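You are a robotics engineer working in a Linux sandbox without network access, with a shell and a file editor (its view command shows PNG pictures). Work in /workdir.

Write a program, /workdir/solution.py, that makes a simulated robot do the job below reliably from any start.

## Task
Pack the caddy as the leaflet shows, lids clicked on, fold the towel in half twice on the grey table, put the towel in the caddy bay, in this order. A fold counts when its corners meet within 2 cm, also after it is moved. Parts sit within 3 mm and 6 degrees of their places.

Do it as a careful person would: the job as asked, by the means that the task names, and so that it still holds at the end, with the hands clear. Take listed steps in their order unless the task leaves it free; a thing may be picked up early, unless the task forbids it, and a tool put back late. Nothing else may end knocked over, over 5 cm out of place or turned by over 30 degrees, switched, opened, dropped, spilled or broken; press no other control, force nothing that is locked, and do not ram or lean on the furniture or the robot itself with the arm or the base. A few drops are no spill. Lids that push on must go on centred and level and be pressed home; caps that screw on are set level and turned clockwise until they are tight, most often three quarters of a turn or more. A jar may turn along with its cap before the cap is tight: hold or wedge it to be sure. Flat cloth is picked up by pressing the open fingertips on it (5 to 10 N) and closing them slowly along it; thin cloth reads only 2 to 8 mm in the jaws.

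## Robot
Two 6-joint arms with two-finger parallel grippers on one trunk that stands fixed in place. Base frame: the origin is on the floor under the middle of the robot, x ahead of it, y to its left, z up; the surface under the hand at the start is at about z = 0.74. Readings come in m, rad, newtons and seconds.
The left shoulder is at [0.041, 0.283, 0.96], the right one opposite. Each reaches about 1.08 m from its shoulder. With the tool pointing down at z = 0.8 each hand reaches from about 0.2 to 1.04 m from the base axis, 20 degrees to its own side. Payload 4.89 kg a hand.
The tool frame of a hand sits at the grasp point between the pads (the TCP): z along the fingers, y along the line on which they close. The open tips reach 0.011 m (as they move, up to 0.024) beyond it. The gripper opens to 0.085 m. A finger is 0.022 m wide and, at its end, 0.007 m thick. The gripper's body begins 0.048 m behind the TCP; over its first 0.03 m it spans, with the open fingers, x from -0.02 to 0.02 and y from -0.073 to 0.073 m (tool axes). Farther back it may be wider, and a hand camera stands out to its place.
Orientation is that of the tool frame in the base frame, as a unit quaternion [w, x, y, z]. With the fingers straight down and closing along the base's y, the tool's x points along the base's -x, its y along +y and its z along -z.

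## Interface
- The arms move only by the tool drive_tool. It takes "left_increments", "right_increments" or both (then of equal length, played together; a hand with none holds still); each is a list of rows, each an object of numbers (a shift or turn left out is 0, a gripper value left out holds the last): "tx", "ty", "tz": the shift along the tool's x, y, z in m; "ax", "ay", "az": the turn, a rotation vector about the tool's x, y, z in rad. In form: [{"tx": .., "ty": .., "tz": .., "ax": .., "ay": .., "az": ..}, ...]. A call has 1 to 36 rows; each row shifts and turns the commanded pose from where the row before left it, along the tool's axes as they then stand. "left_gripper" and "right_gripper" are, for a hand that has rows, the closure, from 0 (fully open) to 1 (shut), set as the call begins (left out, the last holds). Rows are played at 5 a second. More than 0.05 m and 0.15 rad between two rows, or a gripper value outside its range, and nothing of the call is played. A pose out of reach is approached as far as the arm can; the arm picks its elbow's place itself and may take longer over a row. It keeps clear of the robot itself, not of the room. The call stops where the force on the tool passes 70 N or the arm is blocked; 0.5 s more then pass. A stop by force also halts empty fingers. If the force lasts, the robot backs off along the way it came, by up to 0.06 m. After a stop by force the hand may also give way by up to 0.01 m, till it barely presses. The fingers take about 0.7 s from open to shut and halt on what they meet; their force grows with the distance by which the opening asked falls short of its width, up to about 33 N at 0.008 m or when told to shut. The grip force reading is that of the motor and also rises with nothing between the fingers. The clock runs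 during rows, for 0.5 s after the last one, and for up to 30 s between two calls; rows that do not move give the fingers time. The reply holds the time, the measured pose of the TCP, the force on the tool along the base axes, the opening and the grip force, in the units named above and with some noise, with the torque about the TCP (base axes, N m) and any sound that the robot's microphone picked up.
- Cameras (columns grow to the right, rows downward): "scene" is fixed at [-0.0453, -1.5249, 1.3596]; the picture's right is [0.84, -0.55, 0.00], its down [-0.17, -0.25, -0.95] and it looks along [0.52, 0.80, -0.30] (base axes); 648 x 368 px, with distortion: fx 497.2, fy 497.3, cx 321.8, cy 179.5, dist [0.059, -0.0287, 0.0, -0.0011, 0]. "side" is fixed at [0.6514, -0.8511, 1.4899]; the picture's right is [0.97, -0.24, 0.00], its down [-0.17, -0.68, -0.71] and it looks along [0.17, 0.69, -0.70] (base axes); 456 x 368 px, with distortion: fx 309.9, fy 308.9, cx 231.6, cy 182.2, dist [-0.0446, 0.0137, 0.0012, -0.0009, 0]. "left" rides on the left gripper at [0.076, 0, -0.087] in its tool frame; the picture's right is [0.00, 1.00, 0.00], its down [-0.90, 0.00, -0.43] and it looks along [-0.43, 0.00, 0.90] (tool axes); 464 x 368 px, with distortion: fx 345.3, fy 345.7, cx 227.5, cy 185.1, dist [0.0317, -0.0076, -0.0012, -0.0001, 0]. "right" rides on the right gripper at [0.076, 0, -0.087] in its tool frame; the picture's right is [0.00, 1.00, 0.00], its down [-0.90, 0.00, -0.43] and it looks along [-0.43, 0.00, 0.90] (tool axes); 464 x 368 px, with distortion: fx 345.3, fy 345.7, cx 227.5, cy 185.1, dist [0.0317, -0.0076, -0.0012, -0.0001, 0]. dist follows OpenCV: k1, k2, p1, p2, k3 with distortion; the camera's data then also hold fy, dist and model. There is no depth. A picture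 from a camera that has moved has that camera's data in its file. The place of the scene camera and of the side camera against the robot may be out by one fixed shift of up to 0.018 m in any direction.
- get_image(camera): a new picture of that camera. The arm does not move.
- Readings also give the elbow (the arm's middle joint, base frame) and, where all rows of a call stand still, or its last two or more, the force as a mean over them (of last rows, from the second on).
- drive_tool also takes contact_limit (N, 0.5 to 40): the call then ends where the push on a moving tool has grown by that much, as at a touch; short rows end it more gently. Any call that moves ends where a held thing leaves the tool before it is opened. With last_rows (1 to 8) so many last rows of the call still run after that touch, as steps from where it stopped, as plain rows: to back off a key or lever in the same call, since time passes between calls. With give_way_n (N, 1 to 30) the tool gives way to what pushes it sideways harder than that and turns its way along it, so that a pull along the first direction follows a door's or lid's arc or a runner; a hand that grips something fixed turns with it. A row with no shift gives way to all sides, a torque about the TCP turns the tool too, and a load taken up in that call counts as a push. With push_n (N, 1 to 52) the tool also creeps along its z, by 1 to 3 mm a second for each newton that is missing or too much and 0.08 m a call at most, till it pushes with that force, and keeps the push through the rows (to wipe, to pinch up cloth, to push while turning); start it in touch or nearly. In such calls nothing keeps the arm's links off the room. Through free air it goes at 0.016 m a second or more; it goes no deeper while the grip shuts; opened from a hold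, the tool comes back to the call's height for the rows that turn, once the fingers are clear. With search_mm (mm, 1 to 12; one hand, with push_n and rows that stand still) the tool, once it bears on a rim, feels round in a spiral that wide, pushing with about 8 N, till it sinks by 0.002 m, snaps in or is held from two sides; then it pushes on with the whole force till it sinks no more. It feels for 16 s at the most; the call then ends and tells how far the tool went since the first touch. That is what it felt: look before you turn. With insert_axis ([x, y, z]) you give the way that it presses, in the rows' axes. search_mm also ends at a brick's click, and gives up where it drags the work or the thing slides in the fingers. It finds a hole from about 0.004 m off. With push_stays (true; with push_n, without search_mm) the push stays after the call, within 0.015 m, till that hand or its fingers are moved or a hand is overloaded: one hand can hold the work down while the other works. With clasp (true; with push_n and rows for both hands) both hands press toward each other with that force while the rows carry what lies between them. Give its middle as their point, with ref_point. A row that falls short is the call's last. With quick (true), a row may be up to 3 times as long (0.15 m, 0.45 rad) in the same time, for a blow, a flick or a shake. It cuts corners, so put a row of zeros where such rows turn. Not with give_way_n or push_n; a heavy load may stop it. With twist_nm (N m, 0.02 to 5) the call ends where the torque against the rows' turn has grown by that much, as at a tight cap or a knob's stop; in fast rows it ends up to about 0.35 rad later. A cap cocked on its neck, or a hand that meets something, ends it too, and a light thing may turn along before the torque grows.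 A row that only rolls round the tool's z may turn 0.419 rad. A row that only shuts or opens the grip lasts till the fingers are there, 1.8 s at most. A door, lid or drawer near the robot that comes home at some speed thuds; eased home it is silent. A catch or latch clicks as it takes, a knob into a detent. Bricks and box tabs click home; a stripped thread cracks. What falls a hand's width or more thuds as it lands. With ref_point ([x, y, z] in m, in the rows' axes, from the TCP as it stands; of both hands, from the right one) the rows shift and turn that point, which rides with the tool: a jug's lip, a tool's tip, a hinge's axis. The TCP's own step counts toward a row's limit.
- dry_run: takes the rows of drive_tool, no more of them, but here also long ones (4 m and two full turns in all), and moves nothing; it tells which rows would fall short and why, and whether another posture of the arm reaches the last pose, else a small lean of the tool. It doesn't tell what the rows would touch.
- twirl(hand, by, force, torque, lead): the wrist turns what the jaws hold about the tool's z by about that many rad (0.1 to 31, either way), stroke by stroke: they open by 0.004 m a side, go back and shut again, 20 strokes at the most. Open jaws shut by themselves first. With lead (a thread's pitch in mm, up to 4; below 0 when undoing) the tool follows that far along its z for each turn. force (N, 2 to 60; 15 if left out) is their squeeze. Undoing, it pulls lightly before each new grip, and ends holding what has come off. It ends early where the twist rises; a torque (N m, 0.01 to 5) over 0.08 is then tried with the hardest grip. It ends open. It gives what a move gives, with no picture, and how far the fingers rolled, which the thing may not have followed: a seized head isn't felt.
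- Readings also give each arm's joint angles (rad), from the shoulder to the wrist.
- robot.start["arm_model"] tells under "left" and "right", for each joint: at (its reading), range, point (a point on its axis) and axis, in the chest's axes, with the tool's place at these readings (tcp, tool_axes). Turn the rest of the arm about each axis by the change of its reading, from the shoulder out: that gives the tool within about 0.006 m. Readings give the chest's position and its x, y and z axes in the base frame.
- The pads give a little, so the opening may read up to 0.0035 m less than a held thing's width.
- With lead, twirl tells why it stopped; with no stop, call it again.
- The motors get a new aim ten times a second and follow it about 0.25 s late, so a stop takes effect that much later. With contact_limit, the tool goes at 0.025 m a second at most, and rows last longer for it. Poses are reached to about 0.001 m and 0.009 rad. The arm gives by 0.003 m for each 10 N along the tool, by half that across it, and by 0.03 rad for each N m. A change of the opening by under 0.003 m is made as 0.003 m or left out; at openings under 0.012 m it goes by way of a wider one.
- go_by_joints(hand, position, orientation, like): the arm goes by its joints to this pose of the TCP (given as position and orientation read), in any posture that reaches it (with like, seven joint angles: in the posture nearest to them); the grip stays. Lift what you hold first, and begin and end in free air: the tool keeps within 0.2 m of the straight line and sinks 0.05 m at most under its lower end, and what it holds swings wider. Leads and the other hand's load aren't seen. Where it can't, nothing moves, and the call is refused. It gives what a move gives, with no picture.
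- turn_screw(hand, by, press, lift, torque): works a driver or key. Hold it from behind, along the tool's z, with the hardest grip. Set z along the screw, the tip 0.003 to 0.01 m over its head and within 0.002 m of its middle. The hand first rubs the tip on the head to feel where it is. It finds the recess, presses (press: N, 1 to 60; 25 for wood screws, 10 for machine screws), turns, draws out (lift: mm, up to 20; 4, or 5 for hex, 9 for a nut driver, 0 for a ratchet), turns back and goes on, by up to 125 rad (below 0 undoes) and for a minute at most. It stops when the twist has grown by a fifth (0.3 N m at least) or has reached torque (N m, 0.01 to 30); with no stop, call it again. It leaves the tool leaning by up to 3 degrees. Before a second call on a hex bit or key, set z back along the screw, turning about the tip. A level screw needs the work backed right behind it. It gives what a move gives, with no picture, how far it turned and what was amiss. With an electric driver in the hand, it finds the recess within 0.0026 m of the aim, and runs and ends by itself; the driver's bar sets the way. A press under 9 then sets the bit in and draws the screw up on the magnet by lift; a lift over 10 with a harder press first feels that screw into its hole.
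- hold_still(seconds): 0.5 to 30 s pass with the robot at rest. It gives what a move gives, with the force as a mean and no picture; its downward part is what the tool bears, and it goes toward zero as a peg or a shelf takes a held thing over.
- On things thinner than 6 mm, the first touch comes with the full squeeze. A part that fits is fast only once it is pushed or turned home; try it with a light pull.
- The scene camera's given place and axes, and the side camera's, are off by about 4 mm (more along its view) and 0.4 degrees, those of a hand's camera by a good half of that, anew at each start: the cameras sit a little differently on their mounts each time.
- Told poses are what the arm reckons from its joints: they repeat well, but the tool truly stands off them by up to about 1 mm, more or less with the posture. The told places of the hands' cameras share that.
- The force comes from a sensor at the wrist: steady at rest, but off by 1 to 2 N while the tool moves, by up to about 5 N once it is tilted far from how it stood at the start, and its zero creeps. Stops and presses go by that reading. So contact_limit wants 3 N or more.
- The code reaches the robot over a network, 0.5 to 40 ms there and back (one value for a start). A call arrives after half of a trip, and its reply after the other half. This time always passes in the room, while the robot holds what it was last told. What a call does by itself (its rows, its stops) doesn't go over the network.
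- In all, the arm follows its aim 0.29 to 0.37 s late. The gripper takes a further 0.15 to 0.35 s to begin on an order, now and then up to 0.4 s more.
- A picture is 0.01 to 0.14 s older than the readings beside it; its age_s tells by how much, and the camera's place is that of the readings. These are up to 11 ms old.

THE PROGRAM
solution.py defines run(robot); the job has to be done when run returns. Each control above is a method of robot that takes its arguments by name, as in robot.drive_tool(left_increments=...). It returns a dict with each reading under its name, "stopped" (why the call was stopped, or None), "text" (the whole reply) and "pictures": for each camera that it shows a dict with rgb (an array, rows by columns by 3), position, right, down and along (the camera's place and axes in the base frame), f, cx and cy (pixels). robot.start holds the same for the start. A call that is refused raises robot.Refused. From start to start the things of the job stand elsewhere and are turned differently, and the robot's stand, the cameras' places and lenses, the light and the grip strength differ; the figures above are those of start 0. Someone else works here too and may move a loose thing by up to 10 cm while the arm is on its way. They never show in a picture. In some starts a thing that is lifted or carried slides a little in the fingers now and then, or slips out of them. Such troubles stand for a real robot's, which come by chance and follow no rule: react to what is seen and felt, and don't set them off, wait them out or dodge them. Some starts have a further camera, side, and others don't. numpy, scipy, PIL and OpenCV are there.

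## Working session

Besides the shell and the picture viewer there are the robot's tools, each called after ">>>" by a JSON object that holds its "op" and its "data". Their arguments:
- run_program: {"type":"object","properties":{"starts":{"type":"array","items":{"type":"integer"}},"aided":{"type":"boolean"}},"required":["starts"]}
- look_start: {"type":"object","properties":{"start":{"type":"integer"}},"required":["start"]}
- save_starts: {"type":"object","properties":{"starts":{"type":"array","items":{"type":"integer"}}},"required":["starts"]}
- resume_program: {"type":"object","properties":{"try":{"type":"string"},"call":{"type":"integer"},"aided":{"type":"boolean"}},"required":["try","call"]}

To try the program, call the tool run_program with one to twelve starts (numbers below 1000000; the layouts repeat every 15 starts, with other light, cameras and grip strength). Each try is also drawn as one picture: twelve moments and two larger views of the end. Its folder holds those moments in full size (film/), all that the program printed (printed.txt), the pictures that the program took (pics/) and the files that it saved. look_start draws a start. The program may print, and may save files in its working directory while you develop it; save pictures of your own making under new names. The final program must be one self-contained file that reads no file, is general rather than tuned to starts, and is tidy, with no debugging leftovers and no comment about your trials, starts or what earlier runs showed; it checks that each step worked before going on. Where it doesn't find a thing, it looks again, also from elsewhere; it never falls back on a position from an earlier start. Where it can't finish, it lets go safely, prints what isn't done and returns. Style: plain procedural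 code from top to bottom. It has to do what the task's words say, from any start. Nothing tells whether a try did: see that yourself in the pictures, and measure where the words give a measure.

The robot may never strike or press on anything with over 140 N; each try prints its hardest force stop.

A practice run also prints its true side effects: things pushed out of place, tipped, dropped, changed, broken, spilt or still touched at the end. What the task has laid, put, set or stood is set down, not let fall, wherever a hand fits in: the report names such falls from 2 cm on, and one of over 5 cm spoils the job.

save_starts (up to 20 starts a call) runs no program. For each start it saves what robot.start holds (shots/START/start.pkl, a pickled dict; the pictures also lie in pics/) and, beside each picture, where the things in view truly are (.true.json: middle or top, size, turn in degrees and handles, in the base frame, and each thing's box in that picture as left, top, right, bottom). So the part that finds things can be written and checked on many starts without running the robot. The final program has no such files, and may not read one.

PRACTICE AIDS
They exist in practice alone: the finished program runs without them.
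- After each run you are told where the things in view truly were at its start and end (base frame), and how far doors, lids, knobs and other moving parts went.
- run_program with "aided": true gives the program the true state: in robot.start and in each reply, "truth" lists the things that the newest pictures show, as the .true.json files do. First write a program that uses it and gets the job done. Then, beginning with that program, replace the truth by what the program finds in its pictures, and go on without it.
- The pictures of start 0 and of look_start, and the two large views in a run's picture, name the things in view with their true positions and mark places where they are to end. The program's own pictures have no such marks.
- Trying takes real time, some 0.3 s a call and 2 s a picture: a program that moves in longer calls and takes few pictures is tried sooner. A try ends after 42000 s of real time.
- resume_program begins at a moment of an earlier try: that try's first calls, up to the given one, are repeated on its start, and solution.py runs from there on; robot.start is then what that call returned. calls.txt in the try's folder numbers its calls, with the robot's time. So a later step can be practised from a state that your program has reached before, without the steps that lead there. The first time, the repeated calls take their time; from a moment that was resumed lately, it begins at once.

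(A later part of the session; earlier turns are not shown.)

View /workdir/v/a.png

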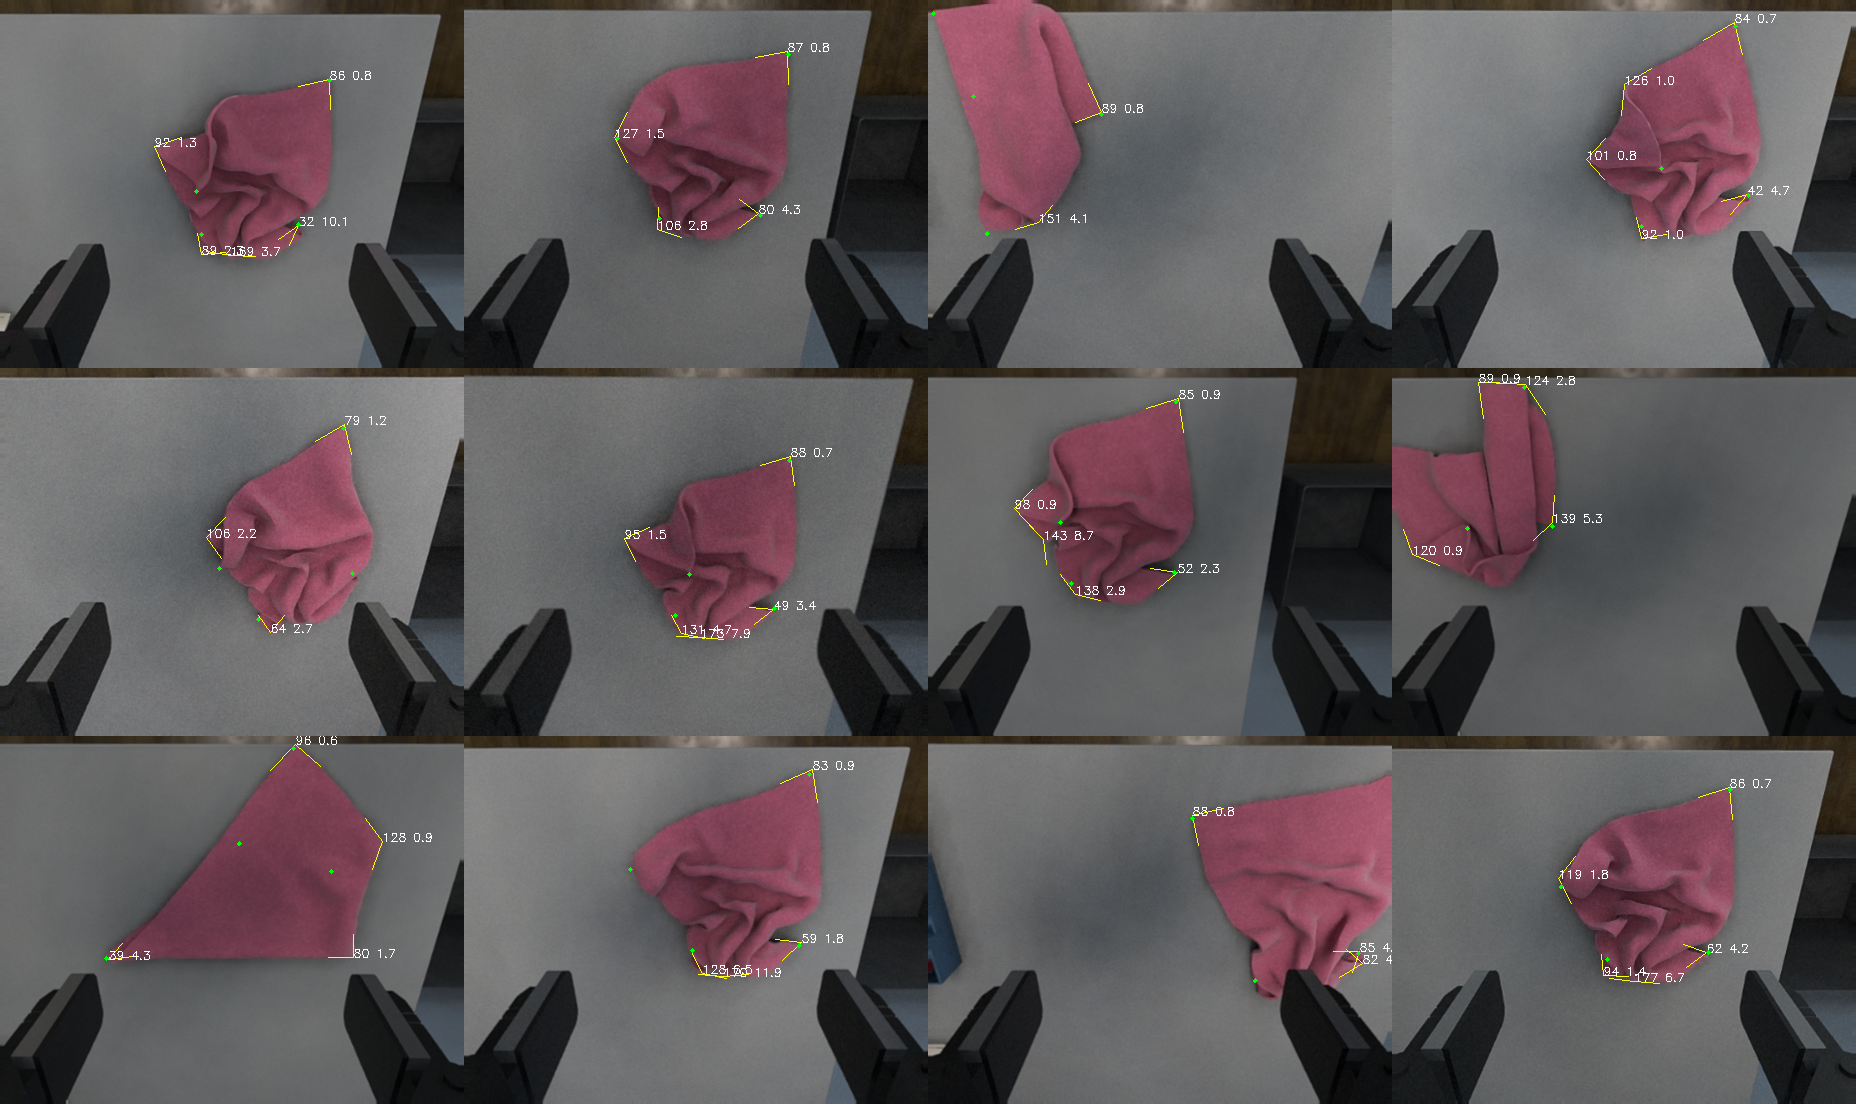

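```bash
cd /workdir && ls && wc -l src/*.py && cat build.sh && cat src/a_head.py src/b_motion.py
```

```text
__pycache__
build.sh
fake.py
final.py
geo.py
mont.py
off.py
pics
pk.py
runs
shots
solution.py
src
src_v1
start0
t_c.py
t_model.py
t_pack.py
t_plan.py
t_towel.py
t_vis.py
t_x.py
v
  166 src/a_head.py
   95 src/b_motion.py
  427 src/c_vision.py
  563 src/d_pack.py
   63 src/dev.py
  140 src/e_towel.py
   19 src/x1.py
   23 src/x2.py
   62 src/x_base.py
    9 src/z_run.py
 1567 total
#!/bin/bash
cd /workdir
cat src/a_head.py src/b_motion.py src/c_vision.py src/d_pack.py $(ls src/e_towel.py 2>/dev/null) src/z_run.py > final.py
cat final.py src/dev.py $@ > solution.py
python3 -m py_compile solution.py
"""Pack the training caddy, fold the towel in half twice and lay it in the caddy's bay.

Lengths are in metres and angles in radians.
A place is (x, y, heading) on the table.
A pose of a hand is (x, y, z, lean x, lean y, yaw): the tool points down, is turned by the yaw
and is then swung by the lean, a level vector that points where the fingertips swing to.
"""
import cv2
import numpy as np
from scipy.ndimage import maximum_filter1d, minimum_filter1d, uniform_filter1d
from scipy.optimize import least_squares
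from scipy.sparse import coo_matrix
from scipy.sparse.csgraph import dijkstra
from scipy.spatial import cKDTree
from scipy.spatial.transform import Rotation

TABLE = 0.74
HANDS = ("left", "right")
DEGREE = np.pi / 180

# The arms and grippers.
PAN_AXIS = {"left": np.array([0.06, 0.42, 0.96]), "right": np.array([0.06, -0.42, 0.96])}
INWARD = {"left": -0.134, "right": 0.134}
ARM, WRIST, TOOL = 0.817, 0.1, 0.242
FULL_OPENING = 0.085
POINTING_DOWN = np.diag([-1.0, 1.0, -1.0])

# The caddy, from the middle of its bay: x toward the bottle row, y to the left.
CADDY_FLOOR = TABLE + 0.004
ROW_X, ROW_TOP, PITCH = 0.1293, TABLE + 0.06, 0.068
POCKET = (-0.0253, -0.1635)
BAY_TOP = TABLE + 0.04
RACK_TOP = TABLE + 0.022

# The parts.
DIVIDER_HEIGHT, DIVIDER_GRIP = 0.076, 0.024
BOTTLE_HEIGHT, NECK = 0.14, 0.041
LID_WIDTH, LID_HEIGHT, SPOUT_TOP = 0.047, 0.017, 0.034
LID_SEAT = CADDY_FLOOR + BOTTLE_HEIGHT - 0.012
WATCH_LENGTH, WATCH_WIDTH, WATCH_HEIGHT, DISPLAY_X = 0.064, 0.049, 0.02, 0.0103
COLOURS = ("red", "yellow", "green", "orange")
WATCH, DIVIDER = ("stopwatch", "black"), ("divider", "grey")

# The room that the parts take: half sides, rounding and height.
SIZES = {"bottle": (0.0, 0.0, 0.028, BOTTLE_HEIGHT), "lid": (0.0, 0.0, 0.024, SPOUT_TOP),
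         "stopwatch": (0.014, 0.006, 0.018, WATCH_HEIGHT)}

# Hue (degrees), its tolerance, and the least and most saturation.
PAINT = {"red": (358, 8, 0.58, 1.0), "orange": (16, 9, 0.62, 1.0), "yellow": (45, 13, 0.6, 1.0),
         "green": (128, 30, 0.4, 1.0), "blue": (210, 22, 0.27, 1.0), "pink": (343, 20, 0.2, 0.8),
         "brown": (31, 12, 0.35, 0.8)}

state = {}


class Trouble(Exception):
    """A step did not go as meant."""


# ---------------------------------------------------------------- geometry

def heading(angle):
    return np.array([np.cos(angle), np.sin(angle)])


def bearing(vector):
    return np.arctan2(vector[1], vector[0])


def wrapped(angle, period=2 * np.pi):
    return (angle + period / 2) % period - period / 2


def length(vector):
    return np.linalg.norm(vector, axis=-1)


def unit(vector):
    return vector / np.maximum(length(vector), 1e-12)[..., None]


def placed(place, points):
    """Points of a thing's own frame in the base frame; heights stay as they are."""
    points = np.array(points, float)
    c, s = heading(place[2])
    points[..., :2] = points[..., :2] @ np.array([[c, s], [-s, c]]) + place[:2]
    return points


def relative(place, points):
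    """Table points of the base frame in a thing's own frame."""
    return placed((0.0, 0.0, -place[2]), np.asarray(points)[..., :2] - place[:2])


def pose_at(point, yaw=0.0, tilt=0.0):
    """The pose with the TCP at a point and the fingertips swung away from the hand's camera."""
    return np.array([*point, *(tilt * heading(yaw)), yaw], float)


def swing(lean):
    return Rotation.from_rotvec(lean @ [[0.0, -1.0, 0.0], [1.0, 0.0, 0.0]]).as_matrix()


def tool_axes(pose):
    return swing(pose[..., 3:5]) @ Rotation.from_rotvec(pose[..., 5:] * [0.0, 0.0, 1.0]).as_matrix() @ POINTING_DOWN


def shifted(pose, shift):
    return pose + np.array([*shift, 0.0, 0.0, 0.0])


def raised(pose, by):
    return shifted(pose, (0.0, 0.0, by))


def at_height(pose, z):
    return raised(pose, z - pose[2])


def backed(pose, by):
    return shifted(pose, -by * tool_axes(pose)[:, 2])


def tip_reach(opening):
    """How far the fingertips stand beyond the TCP."""
    return np.sqrt(0.057 ** 2 - (opening / 2 - 0.005) ** 2) - 0.0325


def tips_at(point, yaw, tilt, opening):
    """The pose that has the middle between the fingertips at a point."""
    return backed(pose_at(point, yaw, tilt), tip_reach(opening))


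def outward_yaw(hand, point):
    """The heading of the upright plane in which an arm reaches out to a point."""
    offset = point[:2] - PAN_AXIS[hand][:2]
    return bearing(offset) - np.arcsin(INWARD[hand] / length(offset))


def wrist_joints(hand, pose):
    """The middles of the three wrist joints, from the hand back to the forearm."""
    along = tool_axes(pose)[:, 2]
    last = pose[:3] - TOOL * along
    across = np.array([*heading(outward_yaw(hand, last) + np.pi / 2), 0.0])
    middle = last - WRIST * unit(np.cross(along, across))
    return np.array([last, middle, middle - INWARD[hand] * across])


def spare_reach(hand, pose):
    """How much of the arm's length is left over at a pose; below zero it can't be reached."""
    last, middle, first = wrist_joints(hand, pose)
    if tool_axes(pose)[:, 0] @ unit(middle - last) < np.cos(165 * DEGREE):
        return -1.0
    return ARM - length(first - PAN_AXIS[hand])


def within_reach(hand, pose, spare=0.012):
    """The pose, drawn toward the shoulder as far as the arm needs it."""
    inward = -unit(pose[:2] - PAN_AXIS[hand][:2])
    for _ in range(150):
        if spare_reach(hand, pose) >= spare:
            break
        pose = shifted(pose, (*(0.003 * inward), 0.0))
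    return pose


# ---------------------------------------------------------------- moving

def reading(hand, name):
    return np.array(state["reply"][f"{hand}_{name}"], float)


def pose_of(hand):
    w, x, y, z = reading(hand, "orientation")
    axes = Rotation.from_quat([x, y, z, w]).as_matrix()
    lean = unit(axes[:2, 2]) * np.arctan2(length(axes[:2, 2]), -axes[2, 2])
    return np.array([*reading(hand, "position"), *lean, bearing(-(swing(lean).T @ axes)[:, 0])])


def tips_of(hand):
    return backed(pose_of(hand), -tip_reach(reading(hand, "opening")))[:3]


def row_between(first, second):
    axes = tool_axes(first)
    turn = Rotation.from_matrix(axes.T @ tool_axes(second)).as_rotvec()
    values = [*(axes.T @ (second[:3] - first[:3])), *turn]
    return {name: float(value) for name, value in zip(("tx", "ty", "tz", "ax", "ay", "az"), values)}


def drive(rows, openings, **options):
    """Play rows for one hand or both; True if they all ran."""
    for hand, opening in openings.items():
        options[hand + "_gripper"] = float(np.clip(1 - opening / FULL_OPENING, 0.0, 1.0))
    for first in range(0, len(next(iter(rows.values()))), 36):
        part = {hand + "_increments": rows[hand][first:first + 36] for hand in rows}
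        state["reply"] = state["robot"].drive_tool(**part, **options)
        state["heard"] += " ".join(line for line in state["reply"]["text"].splitlines() if line.startswith("heard"))
        if state["held"] and "left the tool" in str(state["reply"]["stopped"]):
            state["held"] = None
            raise Trouble("what the hand held slipped out of the fingers")
        if state["reply"]["stopped"]:
            return False
    return True


def follow(paths, step=0.045, rest=0, openings=None, **options):
    """Take each hand through its poses, in step with the other; True if nothing stopped them."""
    now = {hand: pose_of(hand) for hand in paths}
    rows = {hand: [] for hand in paths}
    for goals in zip(*paths.values()):
        changes = {hand: goal - now[hand] for hand, goal in zip(paths, goals)}
        count = 1
        for change in changes.values():
            turn = np.hypot(length(change[3:5]), change[5])
            count = max(count, int(np.ceil(max(length(change[:3]) / step, turn / 0.135))))
        for hand, change in changes.items():
            poses = [now[hand] + change * k / count for k in range(count + 1)]
            rows[hand] += [row_between(a, b) for a, b in zip(poses, poses[1:])]
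            now[hand] = poses[-1]
    rows = {hand: rows[hand] + [{"tx": 0.0}] * rest for hand in rows}
    return drive(rows, openings or {}, **options)


def move_hands(paths, **options):
    """Go through free air and make sure that the hands got there."""
    while not follow(paths, **options):
        if "left the tool" not in state["reply"]["stopped"]:
            raise Trouble("a move was stopped: " + state["reply"]["stopped"])
    for hand, path in paths.items():
        if length(pose_of(hand)[:3] - path[-1][:3]) > 0.02:
            raise Trouble(f"the {hand} hand fell short of its goal")


def move(hand, *poses, opening=None, **options):
    move_hands({hand: poses}, openings={} if opening is None else {hand: opening}, **options)


def settle(hand, pose):
    """Take out what is left between the hand and a pose close by."""
    for _ in range(3):
        if length(pose_of(hand)[:2] - pose[:2]) < 0.00025:
            break
        move(hand, pose, rest=1)


def feel(hand, pose, limit=5.0, step=0.004):
    """Go slowly toward a pose; True if the hand met something on the way."""
    return not follow({hand: [pose]}, step=step, contact_limit=limit)


def wait(hands, count, opening=None, **options):
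    openings = {} if opening is None else {hand: opening for hand in hands}
    return drive({hand: [{"tx": 0.0}] * count for hand in hands}, openings, **options)


def set_jaws(hand, opening):
    wait([hand], 1, opening)
    return float(reading(hand, "opening"))
```

```bash
cd /workdir && cat src/d_pack.py
```

```text
# ---------------------------------------------------------------- keeping clear

def obstacles(without=None):
    """What stands on the table, as rounded upright blocks: x, y, heading, half sides, rounding, top."""
    caddy, rack = state["caddy"], state["rack"]
    parts = [(-0.0945, 0.0, 0.002, 0.1375, BAY_TOP), (0.0, 0.136, 0.096, 0.002, BAY_TOP),
             (0.0, -0.136, 0.096, 0.002, BAY_TOP), (ROW_X, 0.0, 0.0355, 0.1375, ROW_TOP),
             (ROW_X, 0.0, 0.02, PITCH, CADDY_FLOOR + DIVIDER_HEIGHT), (*POCKET, 0.039, 0.03, TABLE + 0.0125)]
    blocks = [(*placed(caddy, part[:2]), caddy[2], *part[2:4], 0.0, part[4]) for part in parts]
    blocks.append((*rack, 0.02, 0.047, 0.0, RACK_TOP))
    blocks += [(rack[0] + 0.1 + behind, rack[1] - 0.075, 0.0, 0.1, 0.225, 0.0, TABLE + height)
               for behind, height in ((0.095, 0.03), (0.12, 0.1), (0.15, 0.3))]
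    blocks += [(*place, *SIZES[thing[0]][:3], ground(place) + SIZES[thing[0]][3])
               for thing, place in state["loose"].items() if thing != without]
    for kind, colour in state["stowed"]:
        if kind in ("bottle", "lid"):
            radius, top = (0.028, CADDY_FLOOR + BOTTLE_HEIGHT) if kind == "bottle" else (0.02, LID_SEAT + SPOUT_TOP)
            blocks.append((*compartment(colour), 0.0, 0.0, radius, top))
    blocks += [(*point, 0.0, 0.0, 0.0, 0.02, TABLE + 0.05) for point in state["towel"]]
    return np.array(blocks)


def beside(blocks, points):
    """How far each point is from each block, seen from above."""
    offsets = points[..., None, :2] - blocks[:, :2]
    sides = np.stack([(offsets * heading(blocks[:, 2] + turn).T).sum(-1) for turn in (0.0, np.pi / 2)], -1)
    return length(np.maximum(np.abs(sides) - blocks[:, 3:5], 0.0)) - blocks[:, 5]


def hand_balls(opening):
    """The hand as balls (x, y, z, radius) in the tool frame; the last eight are the fingertips."""
    tip = tip_reach(opening)
    balls = [(0.0, 0.0, -0.09, 0.042), (0.0, 0.0, -0.14, 0.045), (0.0, 0.0, -0.19, 0.05), (0.0, 0.0, -0.242, 0.06),
             (0.082, 0.0, -0.095, 0.028), (0.045, 0.0, -0.115, 0.02)]
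    for side in (-1, 1):
        balls += [(0.0, side * 0.05, -0.063, 0.023), (0.0, side * (opening / 4 + 0.031), -0.036, 0.017),
                  (0.0, side * (opening / 2 + 0.01), tip - 0.032, 0.013)]
    balls += [(x, side * (opening / 2 + 0.0035), tip - z, 0.005) for side in (-1, 1) for x in (-0.007, 0.007)
              for z in (0.004, 0.016)]
    return np.array(balls)


def clearance(blocks, hand, pose, opening):
    """The least room between the hand with its wrist and the things or the table."""
    balls = hand_balls(opening)
    points = np.vstack([wrist_joints(hand, pose)[1:], pose[:3] + balls[:, :3] @ tool_axes(pose).T])
    radii = np.array([0.06, 0.06, *balls[:, 3]])
    level, above = beside(blocks, points), points[:, 2:] - blocks[:, 6]
    apart = np.where((level > 0) & (above > 0), np.hypot(level, above), np.maximum(level, above)).min(1)
    return min((apart - radii).min(), (points[:, 2] - radii - TABLE)[:-8].min())


def least_heights(poses, margin):
    """How high the TCP has to be at each pose for the hand and its load to pass over everything."""
    held = state["held"]
    blocks = obstacles(held["thing"])
    balls = np.vstack([hand_balls(held["width"])[:-4], held["load"]])
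    offsets = balls[:, :3] @ np.swapaxes(tool_axes(poses), 1, 2)
    near = beside(blocks, poses[:, None, :3] + offsets) < balls[:, 3:] + margin
    under = np.array([*balls[:-1, 3], 0.0]) - offsets[..., 2]
    return np.maximum((np.where(near, blocks[:, 6], 0.0).max(-1) + under).max(-1), TABLE + under[:, -1]) + 0.012


def carry(goal):
    """Take what a hand holds to a pose: low over the table, and round the things rather than over them."""
    hand = state["held"]["hand"]
    start = pose_of(hand)

    def poses_at(points):
        gone, left = length(points - start[:2]), length(points - goal[:2])
        poses = start + np.outer(gone / (gone + left + 1e-9), goal - start)
        poses[:, :2] = points
        return poses

    grid = plan_grid((start + goal) / 2, *(np.abs(goal - start)[:2] / 2 + 0.16), 0.01)
    points = grid.reshape(-1, 2)
    heights = np.concatenate([least_heights(poses_at(line), 0.02) for line in grid])
    too_far = length(points - PAN_AXIS[hand][:2]) - length(np.array([start, goal])[:, :2] - PAN_AXIS[hand][:2]).max()
    toll = 40 * (heights - heights.min()) + 100 * np.maximum(too_far, 0) + 100 * np.maximum(0.66 - points[:, 0], 0)
    first, last = (np.argmin(length(points - pose[:2])) for pose in (start, goal))
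    links = cKDTree(points).query_pairs(0.015, output_type="ndarray").T
    costs = length(points[links[0]] - points[links[1]]) * (1 + toll[links].mean(0))
    onward = dijkstra(coo_matrix((costs, links), shape=(len(points),) * 2), False, last, True)[1]
    way = [first]
    while way[-1] != last:
        way.append(onward[way[-1]])
    way = np.array([start[:2]] * 3 + list(points[way[1:-1]]) + [goal[:2]] * 3)
    poses = poses_at(np.vstack([start[:2], uniform_filter1d(way, 5, axis=0, mode="nearest")[1:-1], goal[:2]]))
    heights = maximum_filter1d(least_heights(poses, 0.008), 3)
    heights[-1] = max(heights[-1], goal[2])
    apart = length(poses[:, None, :2] - poses[:, :2])
    poses[:, 2] = (heights - 2 * apart).max(1)
    move(hand, *(within_reach(hand, pose, 0.004) for pose in [*poses[:-1:2], poses[-1]]), step=0.03, rest=1)
    if abs(reading(hand, "opening") - state["held"]["width"]) > 0.006:
        state["held"] = None
        raise Trouble("what the hand held slipped out of the fingers")


def travel(hand, goal, height=0.96, **options):
    """Take an empty hand to a pose by way of a height at which it clears everything."""
    here = pose_of(hand)
    ways = [within_reach(hand, at_height(pose, height)) for pose in (here, goal) if pose[2] < height - 0.005]
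    move(hand, *ways, goal, **options)


def overview_pose(hand):
    return pose_at((0.62, 0.30, 1.2), -35 * DEGREE, 5 * DEGREE) if hand == "left" else pose_at((0.7, -0.4, 1.2))


# ---------------------------------------------------------------- taking stock

def lookouts():
    """Poses from which the right hand's camera sees the table, part by part."""
    return [pose_at((x, y, z), yaw * DEGREE, tilt * DEGREE) for x, y, z, yaw, tilt in (
        (0.70, -0.45, 1.2, 0, 0), (0.74, -0.16, 1.18, 0, 10), (0.72, -0.66, 1.18, 0, 5), (0.84, -0.3, 1.1, 20, 10),
        (0.66, -0.08, 1.15, 35, 10), (0.6, -0.35, 1.25, 0, -10))]


def search_for(name, finder, first=()):
    """Look from one pose after another until the finder makes out its thing."""
    for pose in [*first, *lookouts()]:
        travel("right", within_reach("right", pose), rest=1, opening=FULL_OPENING)
        found = finder(look("right"))
        if found is not None:
            return found
    raise Trouble(f"can't find the {name}")


def above_caddy(yaw=0.0):
    middle = placed(state["caddy"], (0.04, -0.01))
    return pose_at((*(middle - 0.04 * heading(yaw)), 1.1), yaw)


def calibrate():
    """See the caddy from three sides and from close by, and learn from it how the right camera sits."""
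    views = []
    for pose in (above_caddy(np.pi / 2), above_caddy(), above_caddy(-np.pi / 2),
                 pose_at((*placed(state["caddy"], (0.1, 0.0)), 0.97), -np.pi / 2),
                 pose_at((*placed(state["caddy"], (0.1, 0.0)), 0.97), state["caddy"][2])):
        move("right", pose, rest=2)
        views.append(look("right"))
    place, _, share = fit(views, caddy_shape(), "blue", state["caddy"], (12, 6, 3, 2), "xyhm")
    if share < 0.6:
        state["mount"]["right"] = np.zeros(6)
        raise Trouble("the views of the caddy don't agree")
    state["caddy"] = place


def track_caddy(view):
    """Make sure, as far as a view shows it, that the caddy stands where it was; a good view measures it anew."""
    view = caddy_only(view)
    shown = len(outline(view, caddy_shape(), state["caddy"])[0])
    place, _, share = fit([view], caddy_shape(), "blue", state["caddy"], (8, 4, 2.5))
    note("track", place - state["caddy"], shown, share)
    if shown > 25 and share < 0.3:
        raise Trouble("the caddy isn't where it was seen")
    if shown > 45 and share > 0.75:
        state["caddy"] = place


def refind_caddy():
    state["caddy"] = search_for("caddy", find_caddy, [above_caddy()])


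def locate(things):
    """Look over the table until the things are seen, noting all that lies about; gives those that were."""
    views, seen = [look("left")], set()
    towel = find_towel(views[0], 0.025)
    if towel is not None:
        state["towel"] = towel
    for pose in lookouts()[1:]:
        travel("right", within_reach("right", pose), rest=1, opening=FULL_OPENING)
        views = [look("right"), *views[-2:]]
        for thing in [(kind, colour) for kind in ("bottle", "lid") for colour in COLOURS] + [WATCH]:
            if thing not in state["stowed"] | seen:
                place = find_watch(views[0]) if thing == WATCH else find_round(views, *thing)
                if place is not None:
                    state["loose"][thing] = place
                    seen.add(thing)
        if seen.issuperset(things):
            break
    return [thing for thing in things if thing in seen]


# ---------------------------------------------------------------- dividers

def holding_divider(place, above=0.0):
    """The pose of the hand that holds an upright divider by its faces."""
    return tips_at((*place[:2], CADDY_FLOOR + DIVIDER_HEIGHT - DIVIDER_GRIP + above), place[2], 15 * DEGREE, 0.003)


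def racked_dividers():
    rack = state["rack"]
    side_view = pose_at((*placed(rack, (-0.02, 0.0)), 0.94), rack[2] - np.pi / 2)
    travel("right", within_reach("right", side_view), rest=2, opening=FULL_OPENING)
    return find_dividers(look("right"), rack)


def pick_divider(place):
    """Take a divider out of the rack and lift it clear of the others."""
    grasp = holding_divider(place)
    move("right", within_reach("right", at_height(grasp, 0.94)), raised(grasp, 0.04), opening=0.02, rest=1)
    again, _, share = fit([look("right")], divider_shape(CADDY_FLOOR), "light", place, (4, 2.5), "y")
    if share < 0.35 or length(again[:2] - place[:2]) > 0.002:
        raise Trouble("the divider isn't where it was seen")
    if feel("right", grasp, 6.0):
        raise Trouble("the fingers met something over the rack")
    settle("right", grasp)
    if not 0.0005 < set_jaws("right", 0.0) < 0.006:
        set_jaws("right", 0.02)
        raise Trouble("missed the divider")
    state["held"] = {"hand": "right", "thing": DIVIDER, "opening": 0.016, "groove": place}
    move("right", raised(grasp, 0.03), within_reach("right", raised(grasp, 0.088), 0.004), step=0.02)


def lower_divider(seat, rim):
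    """Feel the held divider into the slot at a place, whose rim has this height, and let it go there."""
    entry = rim - CADDY_FLOOR
    for aside in ((0, 0), (-2, 0), (2, 0), (-4, 0), (4, 0), (0, -1.7), (0, 1.7), (-6, 0), (6, 0)):
        place = (*placed(seat, np.array(aside) / 1000), seat[2])
        move("right", at_height(pose_of("right"), holding_divider(place, entry + 0.008)[2]),
             holding_divider(place, entry + 0.008), rest=1)
        settle("right", holding_divider(place, entry + 0.008))
        feel("right", holding_divider(place, entry - 0.012), 6.0, 0.002)
        note("divider at", aside, (pose_of("right") - holding_divider(seat, entry))[:3] * 1000, reading("right", "force"))
        if pose_of("right")[2] < holding_divider(place, entry - 0.0045)[2]:
            break
    else:
        raise Trouble("the divider doesn't enter its slot")
    feel("right", holding_divider(place, -0.006), 10.0, 0.005)
    if pose_of("right")[2] > holding_divider(seat, 0.0015)[2]:
        wait(["right"], 10, push_n=20, insert_axis=[float(value) for value in -tool_axes(pose_of("right"))[2]])
    short = pose_of("right")[2] - holding_divider(seat)[2]
    note("divider short", short, reading("right", "force"))
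    if short > 0.012:
        raise Trouble("the divider sticks in its slot")
    release()
    move("right", at_height(pose_of("right"), 0.87))
    return short


def insert_divider(y):
    dividers = racked_dividers()
    if not dividers:
        state["rack"] = search_for("rack", find_rack)
        raise Trouble("no divider seen in the rack")
    pick_divider(dividers[0])

    def seat():
        return np.array([*placed(state["caddy"], (ROW_X, y)), state["caddy"][2]])

    move("right", holding_divider(seat(), 0.088), holding_divider(seat(), 0.072), step=0.025, rest=1)
    track_caddy(look("right"))
    if lower_divider(seat(), ROW_TOP) > 0.0015:
        top = tips_at((*seat()[:2], CADDY_FLOOR + DIVIDER_HEIGHT), seat()[2], 0.0, 0.0)
        move("right", raised(top, 0.02), opening=0.0, rest=3)
        feel("right", raised(top, -0.006), 8.0, 0.002)
        note("divider top", pose_of("right")[2] - top[2])
        if pose_of("right")[2] > top[2] + 0.002:
            wait(["right"], 10, push_n=30)


# ---------------------------------------------------------------- picking up and setting down

def name_of(thing):
    return " ".join(thing[::-1])


def grasp_for(thing, place, yaw, tilt):
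    """The pose that grasps a thing, the opening to come with and the width to be found."""
    point = place[:2]
    if thing[0] == "bottle":
        opening, width = 0.06, NECK
        ahead, z = 0.009 * np.sin(tilt), 0.127 + 0.009 * np.sin(tilt) ** 2
    elif thing[0] == "lid":
        opening, width = 0.066, LID_WIDTH
        ahead, z = 0.012 * np.sin(tilt), 0.003 + 0.011 * abs(np.sin(tilt))
    else:
        across = abs(wrapped(yaw - place[2], np.pi)) < np.pi / 4
        opening, width = (0.066, WATCH_WIDTH) if across else (0.078, WATCH_LENGTH)
        ahead, z = 0.0, 0.003 + 0.011 * abs(np.sin(tilt)) if across or tilt else 0.0145
    return tips_at((*(point + ahead * heading(yaw)), ground(place) + z), yaw, tilt, width), opening, width


def plan_grasp(thing):
    """The cost, hand, yaw and tilt of the best grasp on a thing, and whether it can go into the caddy so."""
    place, blocks, plans = state["loose"][thing], obstacles(thing), []
    for hand in HANDS:
        outward = outward_yaw(hand, place)
        if thing == WATCH:
            ways = [(wrapped(place[2] + k * np.pi / 2), tilt) for k in range(4) for tilt in range(-48, 49, 8)]
        else:
            ways = [(outward + turn * DEGREE, tilt) for turn in range(-90, 91, 15)
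                    for tilt in (0, 8, 16, 24, 32, 40, 44, 48, 52, 56, 60)]
            ways += [(outward + turn * DEGREE, -tilt) for turn in (-155, 155) for tilt in range(24, 61, 4)]
        for yaw, tilt in ways:
            pose, opening, width = grasp_for(thing, place, yaw, tilt * DEGREE)
            spare = min(spare_reach(hand, pose), spare_reach(hand, backed(pose, 0.045)))
            if spare < 0.005 or abs(yaw) > 170 * DEGREE:
                continue
            room = min(clearance(blocks, hand, backed(pose, back), opening) for back in (0.0, 0.025, 0.05))
            direct = hand == "right" and (0 <= tilt <= 40 if thing[0] == "bottle" else tilt == 0 and width != WATCH_WIDTH)
            cost = (abs(tilt) + 10 * abs(yaw - outward) + 100 * (not direct) + 2000 * max(0.0, 0.016 - spare)
                    + 3000 * max(0.0, 0.015 - room) + 40000 * max(0.0, 0.004 - room))
            plans.append((cost, hand, yaw, tilt * DEGREE, direct))
    return min(plans, default=(np.inf, None, 0.0, 0.0, False))


def sight(view, thing):
    """A thing's place from close by, or None if it isn't about where it was."""
    place = state["loose"][thing]
    if thing == WATCH:
        fitted, _, share = fit([view], display_shape(ground(place)), "light", place, (12, 6, 2.5))
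        return fitted if share > 0.7 else find_watch(view, ground(place))
    fitted, _, share = fit([view], round_part(thing[0], ground(place)), thing[1], place, (24, 10, 4, 2.5), "xy")
    return fitted if share > 0.25 else find_round([view], *thing)


def close_on(hand, thing, place, yaw, tilt, opening=None):
    """Come down on a thing from just above it and grip it."""
    grasp, usual, width = grasp_for(thing, place, yaw, tilt)
    opening = opening or usual
    move(hand, backed(grasp, 0.035), opening=opening)
    if feel(hand, grasp, 5.0, 0.005):
        move(hand, backed(grasp, 0.045))
        raise Trouble(f"the fingers met something at the {name_of(thing)}")
    settle(hand, grasp)
    if not -0.0055 < set_jaws(hand, width - 0.008) - width < 0.006:
        set_jaws(hand, opening)
        move(hand, backed(grasp, 0.045))
        raise Trouble(f"missed the {name_of(thing)}")
    foot = (np.array([*place[:2], ground(place)]) - grasp[:3]) @ tool_axes(grasp)
    state["held"] = {"hand": hand, "thing": thing, "width": width, "opening": opening, "turn": yaw - place[2],
                     "tilt": tilt, "load": (*foot, np.hypot(*SIZES[thing[0]][:2]) + SIZES[thing[0]][2])}


def pick(thing):
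    """Grasp a thing; True if it can go into the caddy in that grip."""
    for _ in range(4):
        _, hand, yaw, tilt, direct = plan_grasp(thing)
        if hand is None:
            raise Trouble(f"the {name_of(thing)} is out of reach")
        other = HANDS[hand == "left"]
        if length((pose_of(other) - overview_pose(other))[:3]) > 0.01:
            travel(other, overview_pose(other))
        travel(hand, backed(grasp_for(thing, state["loose"][thing], yaw, tilt)[0], 0.045), opening=0.08, rest=1)
        place = sight(look(hand), thing)
        if place is None:
            raise Trouble(f"the {name_of(thing)} isn't where it was seen")
        change, state["loose"][thing] = place - state["loose"][thing], place
        if length(change[:2]) < 0.012 and abs(wrapped(change[2])) < 0.15:
            close_on(hand, thing, place, yaw + wrapped(change[2]), tilt)
            return direct
    raise Trouble(f"the {name_of(thing)} doesn't stay in place")


def release(opening=None):
    held, state["held"] = state["held"], None
    set_jaws(held["hand"], opening or held["opening"])
    state["loose"].pop(held["thing"], None)


def put_down():
    """Set what a hand holds on a free spot where the right hand can take it from straight above."""
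    hand, thing, tilt = (state["held"][key] for key in ("hand", "thing", "tilt"))
    blocks, here = obstacles(thing), pose_of(hand)
    spots = plan_grid((0.78, state["rack"][1] + 0.15), 0.1, 0.45, 0.01).reshape(-1, 2)
    room = np.minimum(beside(blocks, spots).min(1), 0.085)
    for spot in spots[np.argsort(0.05 * (length(spots - state["caddy"][:2]) + length(spots - here[:2])) - room)]:
        yaw = np.clip(here[5] + outward_yaw(hand, spot) - outward_yaw(hand, here), -170 * DEGREE, 170 * DEGREE)
        place = np.array([*spot, wrapped(yaw - state["held"]["turn"]) if thing == WATCH else 0.0])
        pose, opening, _ = grasp_for(thing, place, yaw, tilt)
        if (spare_reach("right", raised(grasp_for(thing, place, 0.0, 0.0)[0], 0.045)) > 0.025
                and spare_reach(hand, raised(pose, 0.1)) > 0.01 and clearance(blocks, hand, pose, opening) > 0.004):
            break
    else:
        raise Trouble("no free spot on the table")
    carry(raised(pose, 0.012))
    feel(hand, raised(pose, -0.015), 4.0)
    release()
    state["loose"][thing] = place
    move(hand, backed(pose_of(hand), 0.05))


def fetch(thing):
    """End with the thing in the right hand, in a grip that suits the caddy."""
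    for _ in range(3):
        if pick(thing):
            return
        put_down()
    raise Trouble(f"no good grip on the {name_of(thing)}")


# ---------------------------------------------------------------- bottles, lids and stopwatch

def compartment(colour, aside=(0.0, 0.0)):
    y = (1.5 - state["order"].index(colour)) * PITCH
    return np.array([*placed(state["caddy"], np.add((ROW_X, y), aside)), state["caddy"][2]])


def stow_bottle(colour):
    thing = ("bottle", colour)
    fetch(thing)
    tilt = state["held"]["tilt"]

    def standing(above=0.0):
        return raised(grasp_for(thing, compartment(colour), state["caddy"][2], tilt)[0], above)

    carry(standing(0.088))
    track_caddy(look("right"))
    move("right", standing(0.086))
    for last in (False, False, True):
        feel("right", standing(-0.008), 4.0, 0.005)
        note("bottle short", pose_of("right")[2] - standing()[2], reading("right", "force"))
        if pose_of("right")[2] > standing(0.015)[2]:
            move("right", standing(0.088), step=0.02)
            raise Trouble("the bottle doesn't go into its compartment")
        release(0.054)
        state["stowed"].add(thing)
        move("right", backed(standing(), 0.045), rest=1)
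        place, _, share = fit([look("right")], bottle_shape(CADDY_FLOOR)[-4:], colour, compartment(colour),
                              (14, 5, 2.5), "xy")
        off = relative(compartment(colour), place) * (share > 0.25)
        note("bottle off", off, share)
        state["mouth"][colour] = off
        if length(off) < 0.0018 or last:
            return
        close_on("right", thing, place, place[2], tilt, 0.054)
        move("right", raised(pose_of("right"), 0.003), standing(0.003), rest=1)
        settle("right", standing(0.003))


def press_lid(mouth):
    """Press a lid home with a fingertip on either side of its spout."""
    top = tips_at((*mouth[:2], LID_SEAT + LID_HEIGHT), mouth[2], 0.0, 0.024)
    move("right", raised(top, 0.01))
    set_jaws("right", 0.024)
    feel("right", raised(top, -0.006), 5.0, 0.002)
    note("lid top", pose_of("right")[2] - top[2], reading("right", "force"))
    for push in (25, 40, 52, 52):
        if "snap" not in state["heard"]:
            wait(["right"], 8, push_n=push)
            note("lid press", push, pose_of("right")[2] - top[2], reading("right", "force"))
    move("right", raised(top, 0.03))


def click_lid(colour):
    thing = ("lid", colour)
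    fetch(thing)

    def on_bottle(above=0.0):
        mouth = compartment(colour, state["mouth"][colour])
        return raised(grasp_for(thing, mouth, mouth[2], 0.0)[0], BOTTLE_HEIGHT + above)

    carry(on_bottle(0.02))
    track_caddy(look("right"))
    move("right", on_bottle(0.008), rest=1)
    settle("right", on_bottle(0.008))
    state["heard"] = ""
    feel("right", on_bottle(-0.018), 6.0, 0.002)
    note("lid touch", pose_of("right")[2] - on_bottle()[2], reading("right", "force"))
    wait(["right"], 6, push_n=16)
    note("lid push", pose_of("right")[2] - on_bottle()[2], reading("right", "force"))
    if not on_bottle(-0.022)[2] < pose_of("right")[2] < on_bottle(-0.005)[2]:
        move("right", on_bottle(0.02), step=0.01)
        raise Trouble("the lid doesn't go onto its bottle")
    release(0.058)
    state["stowed"].add(thing)
    if "snap" not in state["heard"]:
        press_lid(compartment(colour, state["mouth"][colour]))
    if "snap" not in state["heard"]:
        note("NO SNAP")


def stow_watch():
    state["loose"][WATCH] = search_for("stopwatch", find_watch)
    fetch(WATCH)
    turn = wrapped(state["held"]["turn"])

    def pocket(aside=0.0):
        return np.array([*placed(state["caddy"], np.add(POCKET, (0.0, aside))), state["caddy"][2]])

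    def lying(above=0.0, aside=0.0):
        return raised(grasp_for(WATCH, pocket(aside), pocket()[2] + turn, 0.0)[0], above)

    carry(lying(0.05, -0.006))
    view, meant = look("right"), pocket(-0.006)
    track_caddy(view)
    place, _, share = fit([view], display_shape(CADDY_FLOOR + pose_of("right")[2] - lying()[2]), "light", meant,
                          (12, 6, 2.5))
    note("watch in hand", place - meant, share)
    off = np.array([*(meant - place)[:2], 0.0, 0.0, 0.0, meant[2] - place[2]]) * (share > 0.6)
    if not feel("right", lying(0.016, -0.006) + off, 4.0):
        move("right", lying(0.016) + off, rest=1)
        settle("right", lying(0.016) + off)
        feel("right", lying(-0.006) + off, 4.0, 0.003)
    note("watch short", pose_of("right")[2] - lying()[2], reading("right", "force"))
    if pose_of("right")[2] > lying(0.006)[2]:
        move("right", lying(0.05, -0.006), step=0.02)
        raise Trouble("the stopwatch doesn't go into its pocket")
    release()
    move("right", lying(0.06), rest=1)
    state["loose"][WATCH] = pocket()
    place = sight(look("right"), WATCH)
    note("watch off", None if place is None else place - pocket())
    if place is None or length((place - pocket())[:2]) > 0.0025 or abs(wrapped(place[2] - pocket()[2])) > 5 * DEGREE:
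        raise Trouble("the stopwatch doesn't lie right in its pocket")


def stow_next(kind, step):
    seen = locate([(kind, colour) for colour in COLOURS if (kind, colour) not in state["stowed"]])
    if not seen:
        raise Trouble(f"can't find a {kind}")
    step(min(seen, key=lambda thing: plan_grasp(thing)[0])[1])


def let_go():
    """Put whatever a hand holds down in a safe place."""
    try:
        if state["held"] and state["held"]["thing"] == DIVIDER:
            groove = state["held"]["groove"]
            move("right", at_height(pose_of("right"), holding_divider(groove, 0.088)[2]),
                 within_reach("right", holding_divider(groove, 0.088), 0.004), step=0.025)
            lower_divider(groove, RACK_TOP)
        elif state["held"]:
            put_down()
    except Trouble:
        if state["held"]:
            feel(state["held"]["hand"], at_height(pose_of(state["held"]["hand"]), TABLE + 0.02), 4.0)
            release()


def attempt(step, *arguments, tries=5):
    for _ in range(tries):
        try:
            return step(*arguments)
        except Trouble as trouble:
            print("Trying again:", trouble)
            let_go()
            travel("left", overview_pose("left"))
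            refind_caddy()
    raise Trouble("gave up after several tries")


def pack():
    move_hands({hand: [at_height(pose_of(hand), 1.1), overview_pose(hand)] for hand in HANDS},
               openings={hand: FULL_OPENING for hand in HANDS})
    state["caddy"] = search_for("caddy", find_caddy)
    attempt(calibrate)
    behind = pose_at((*placed(state["caddy"], (0.12, 0.02)), 1.05), 0.0, 15 * DEGREE)
    state["rack"] = search_for("rack", find_rack, [behind])
    reading_pose = pose_at((*placed(state["rack"], (-0.08, -0.06)), 1.03), 0.0, 30 * DEGREE)
    state["order"] = search_for("plan on the leaflet", read_leaflet,
                                [reading_pose, shifted(reading_pose, (0.04, -0.06, 0.0))])
    for y in (-PITCH, 0.0, PITCH):
        attempt(insert_divider, y)
    for _ in COLOURS:
        attempt(stow_next, "bottle", stow_bottle)
    for _ in COLOURS:
        attempt(stow_next, "lid", click_lid)
    attempt(stow_watch)
```

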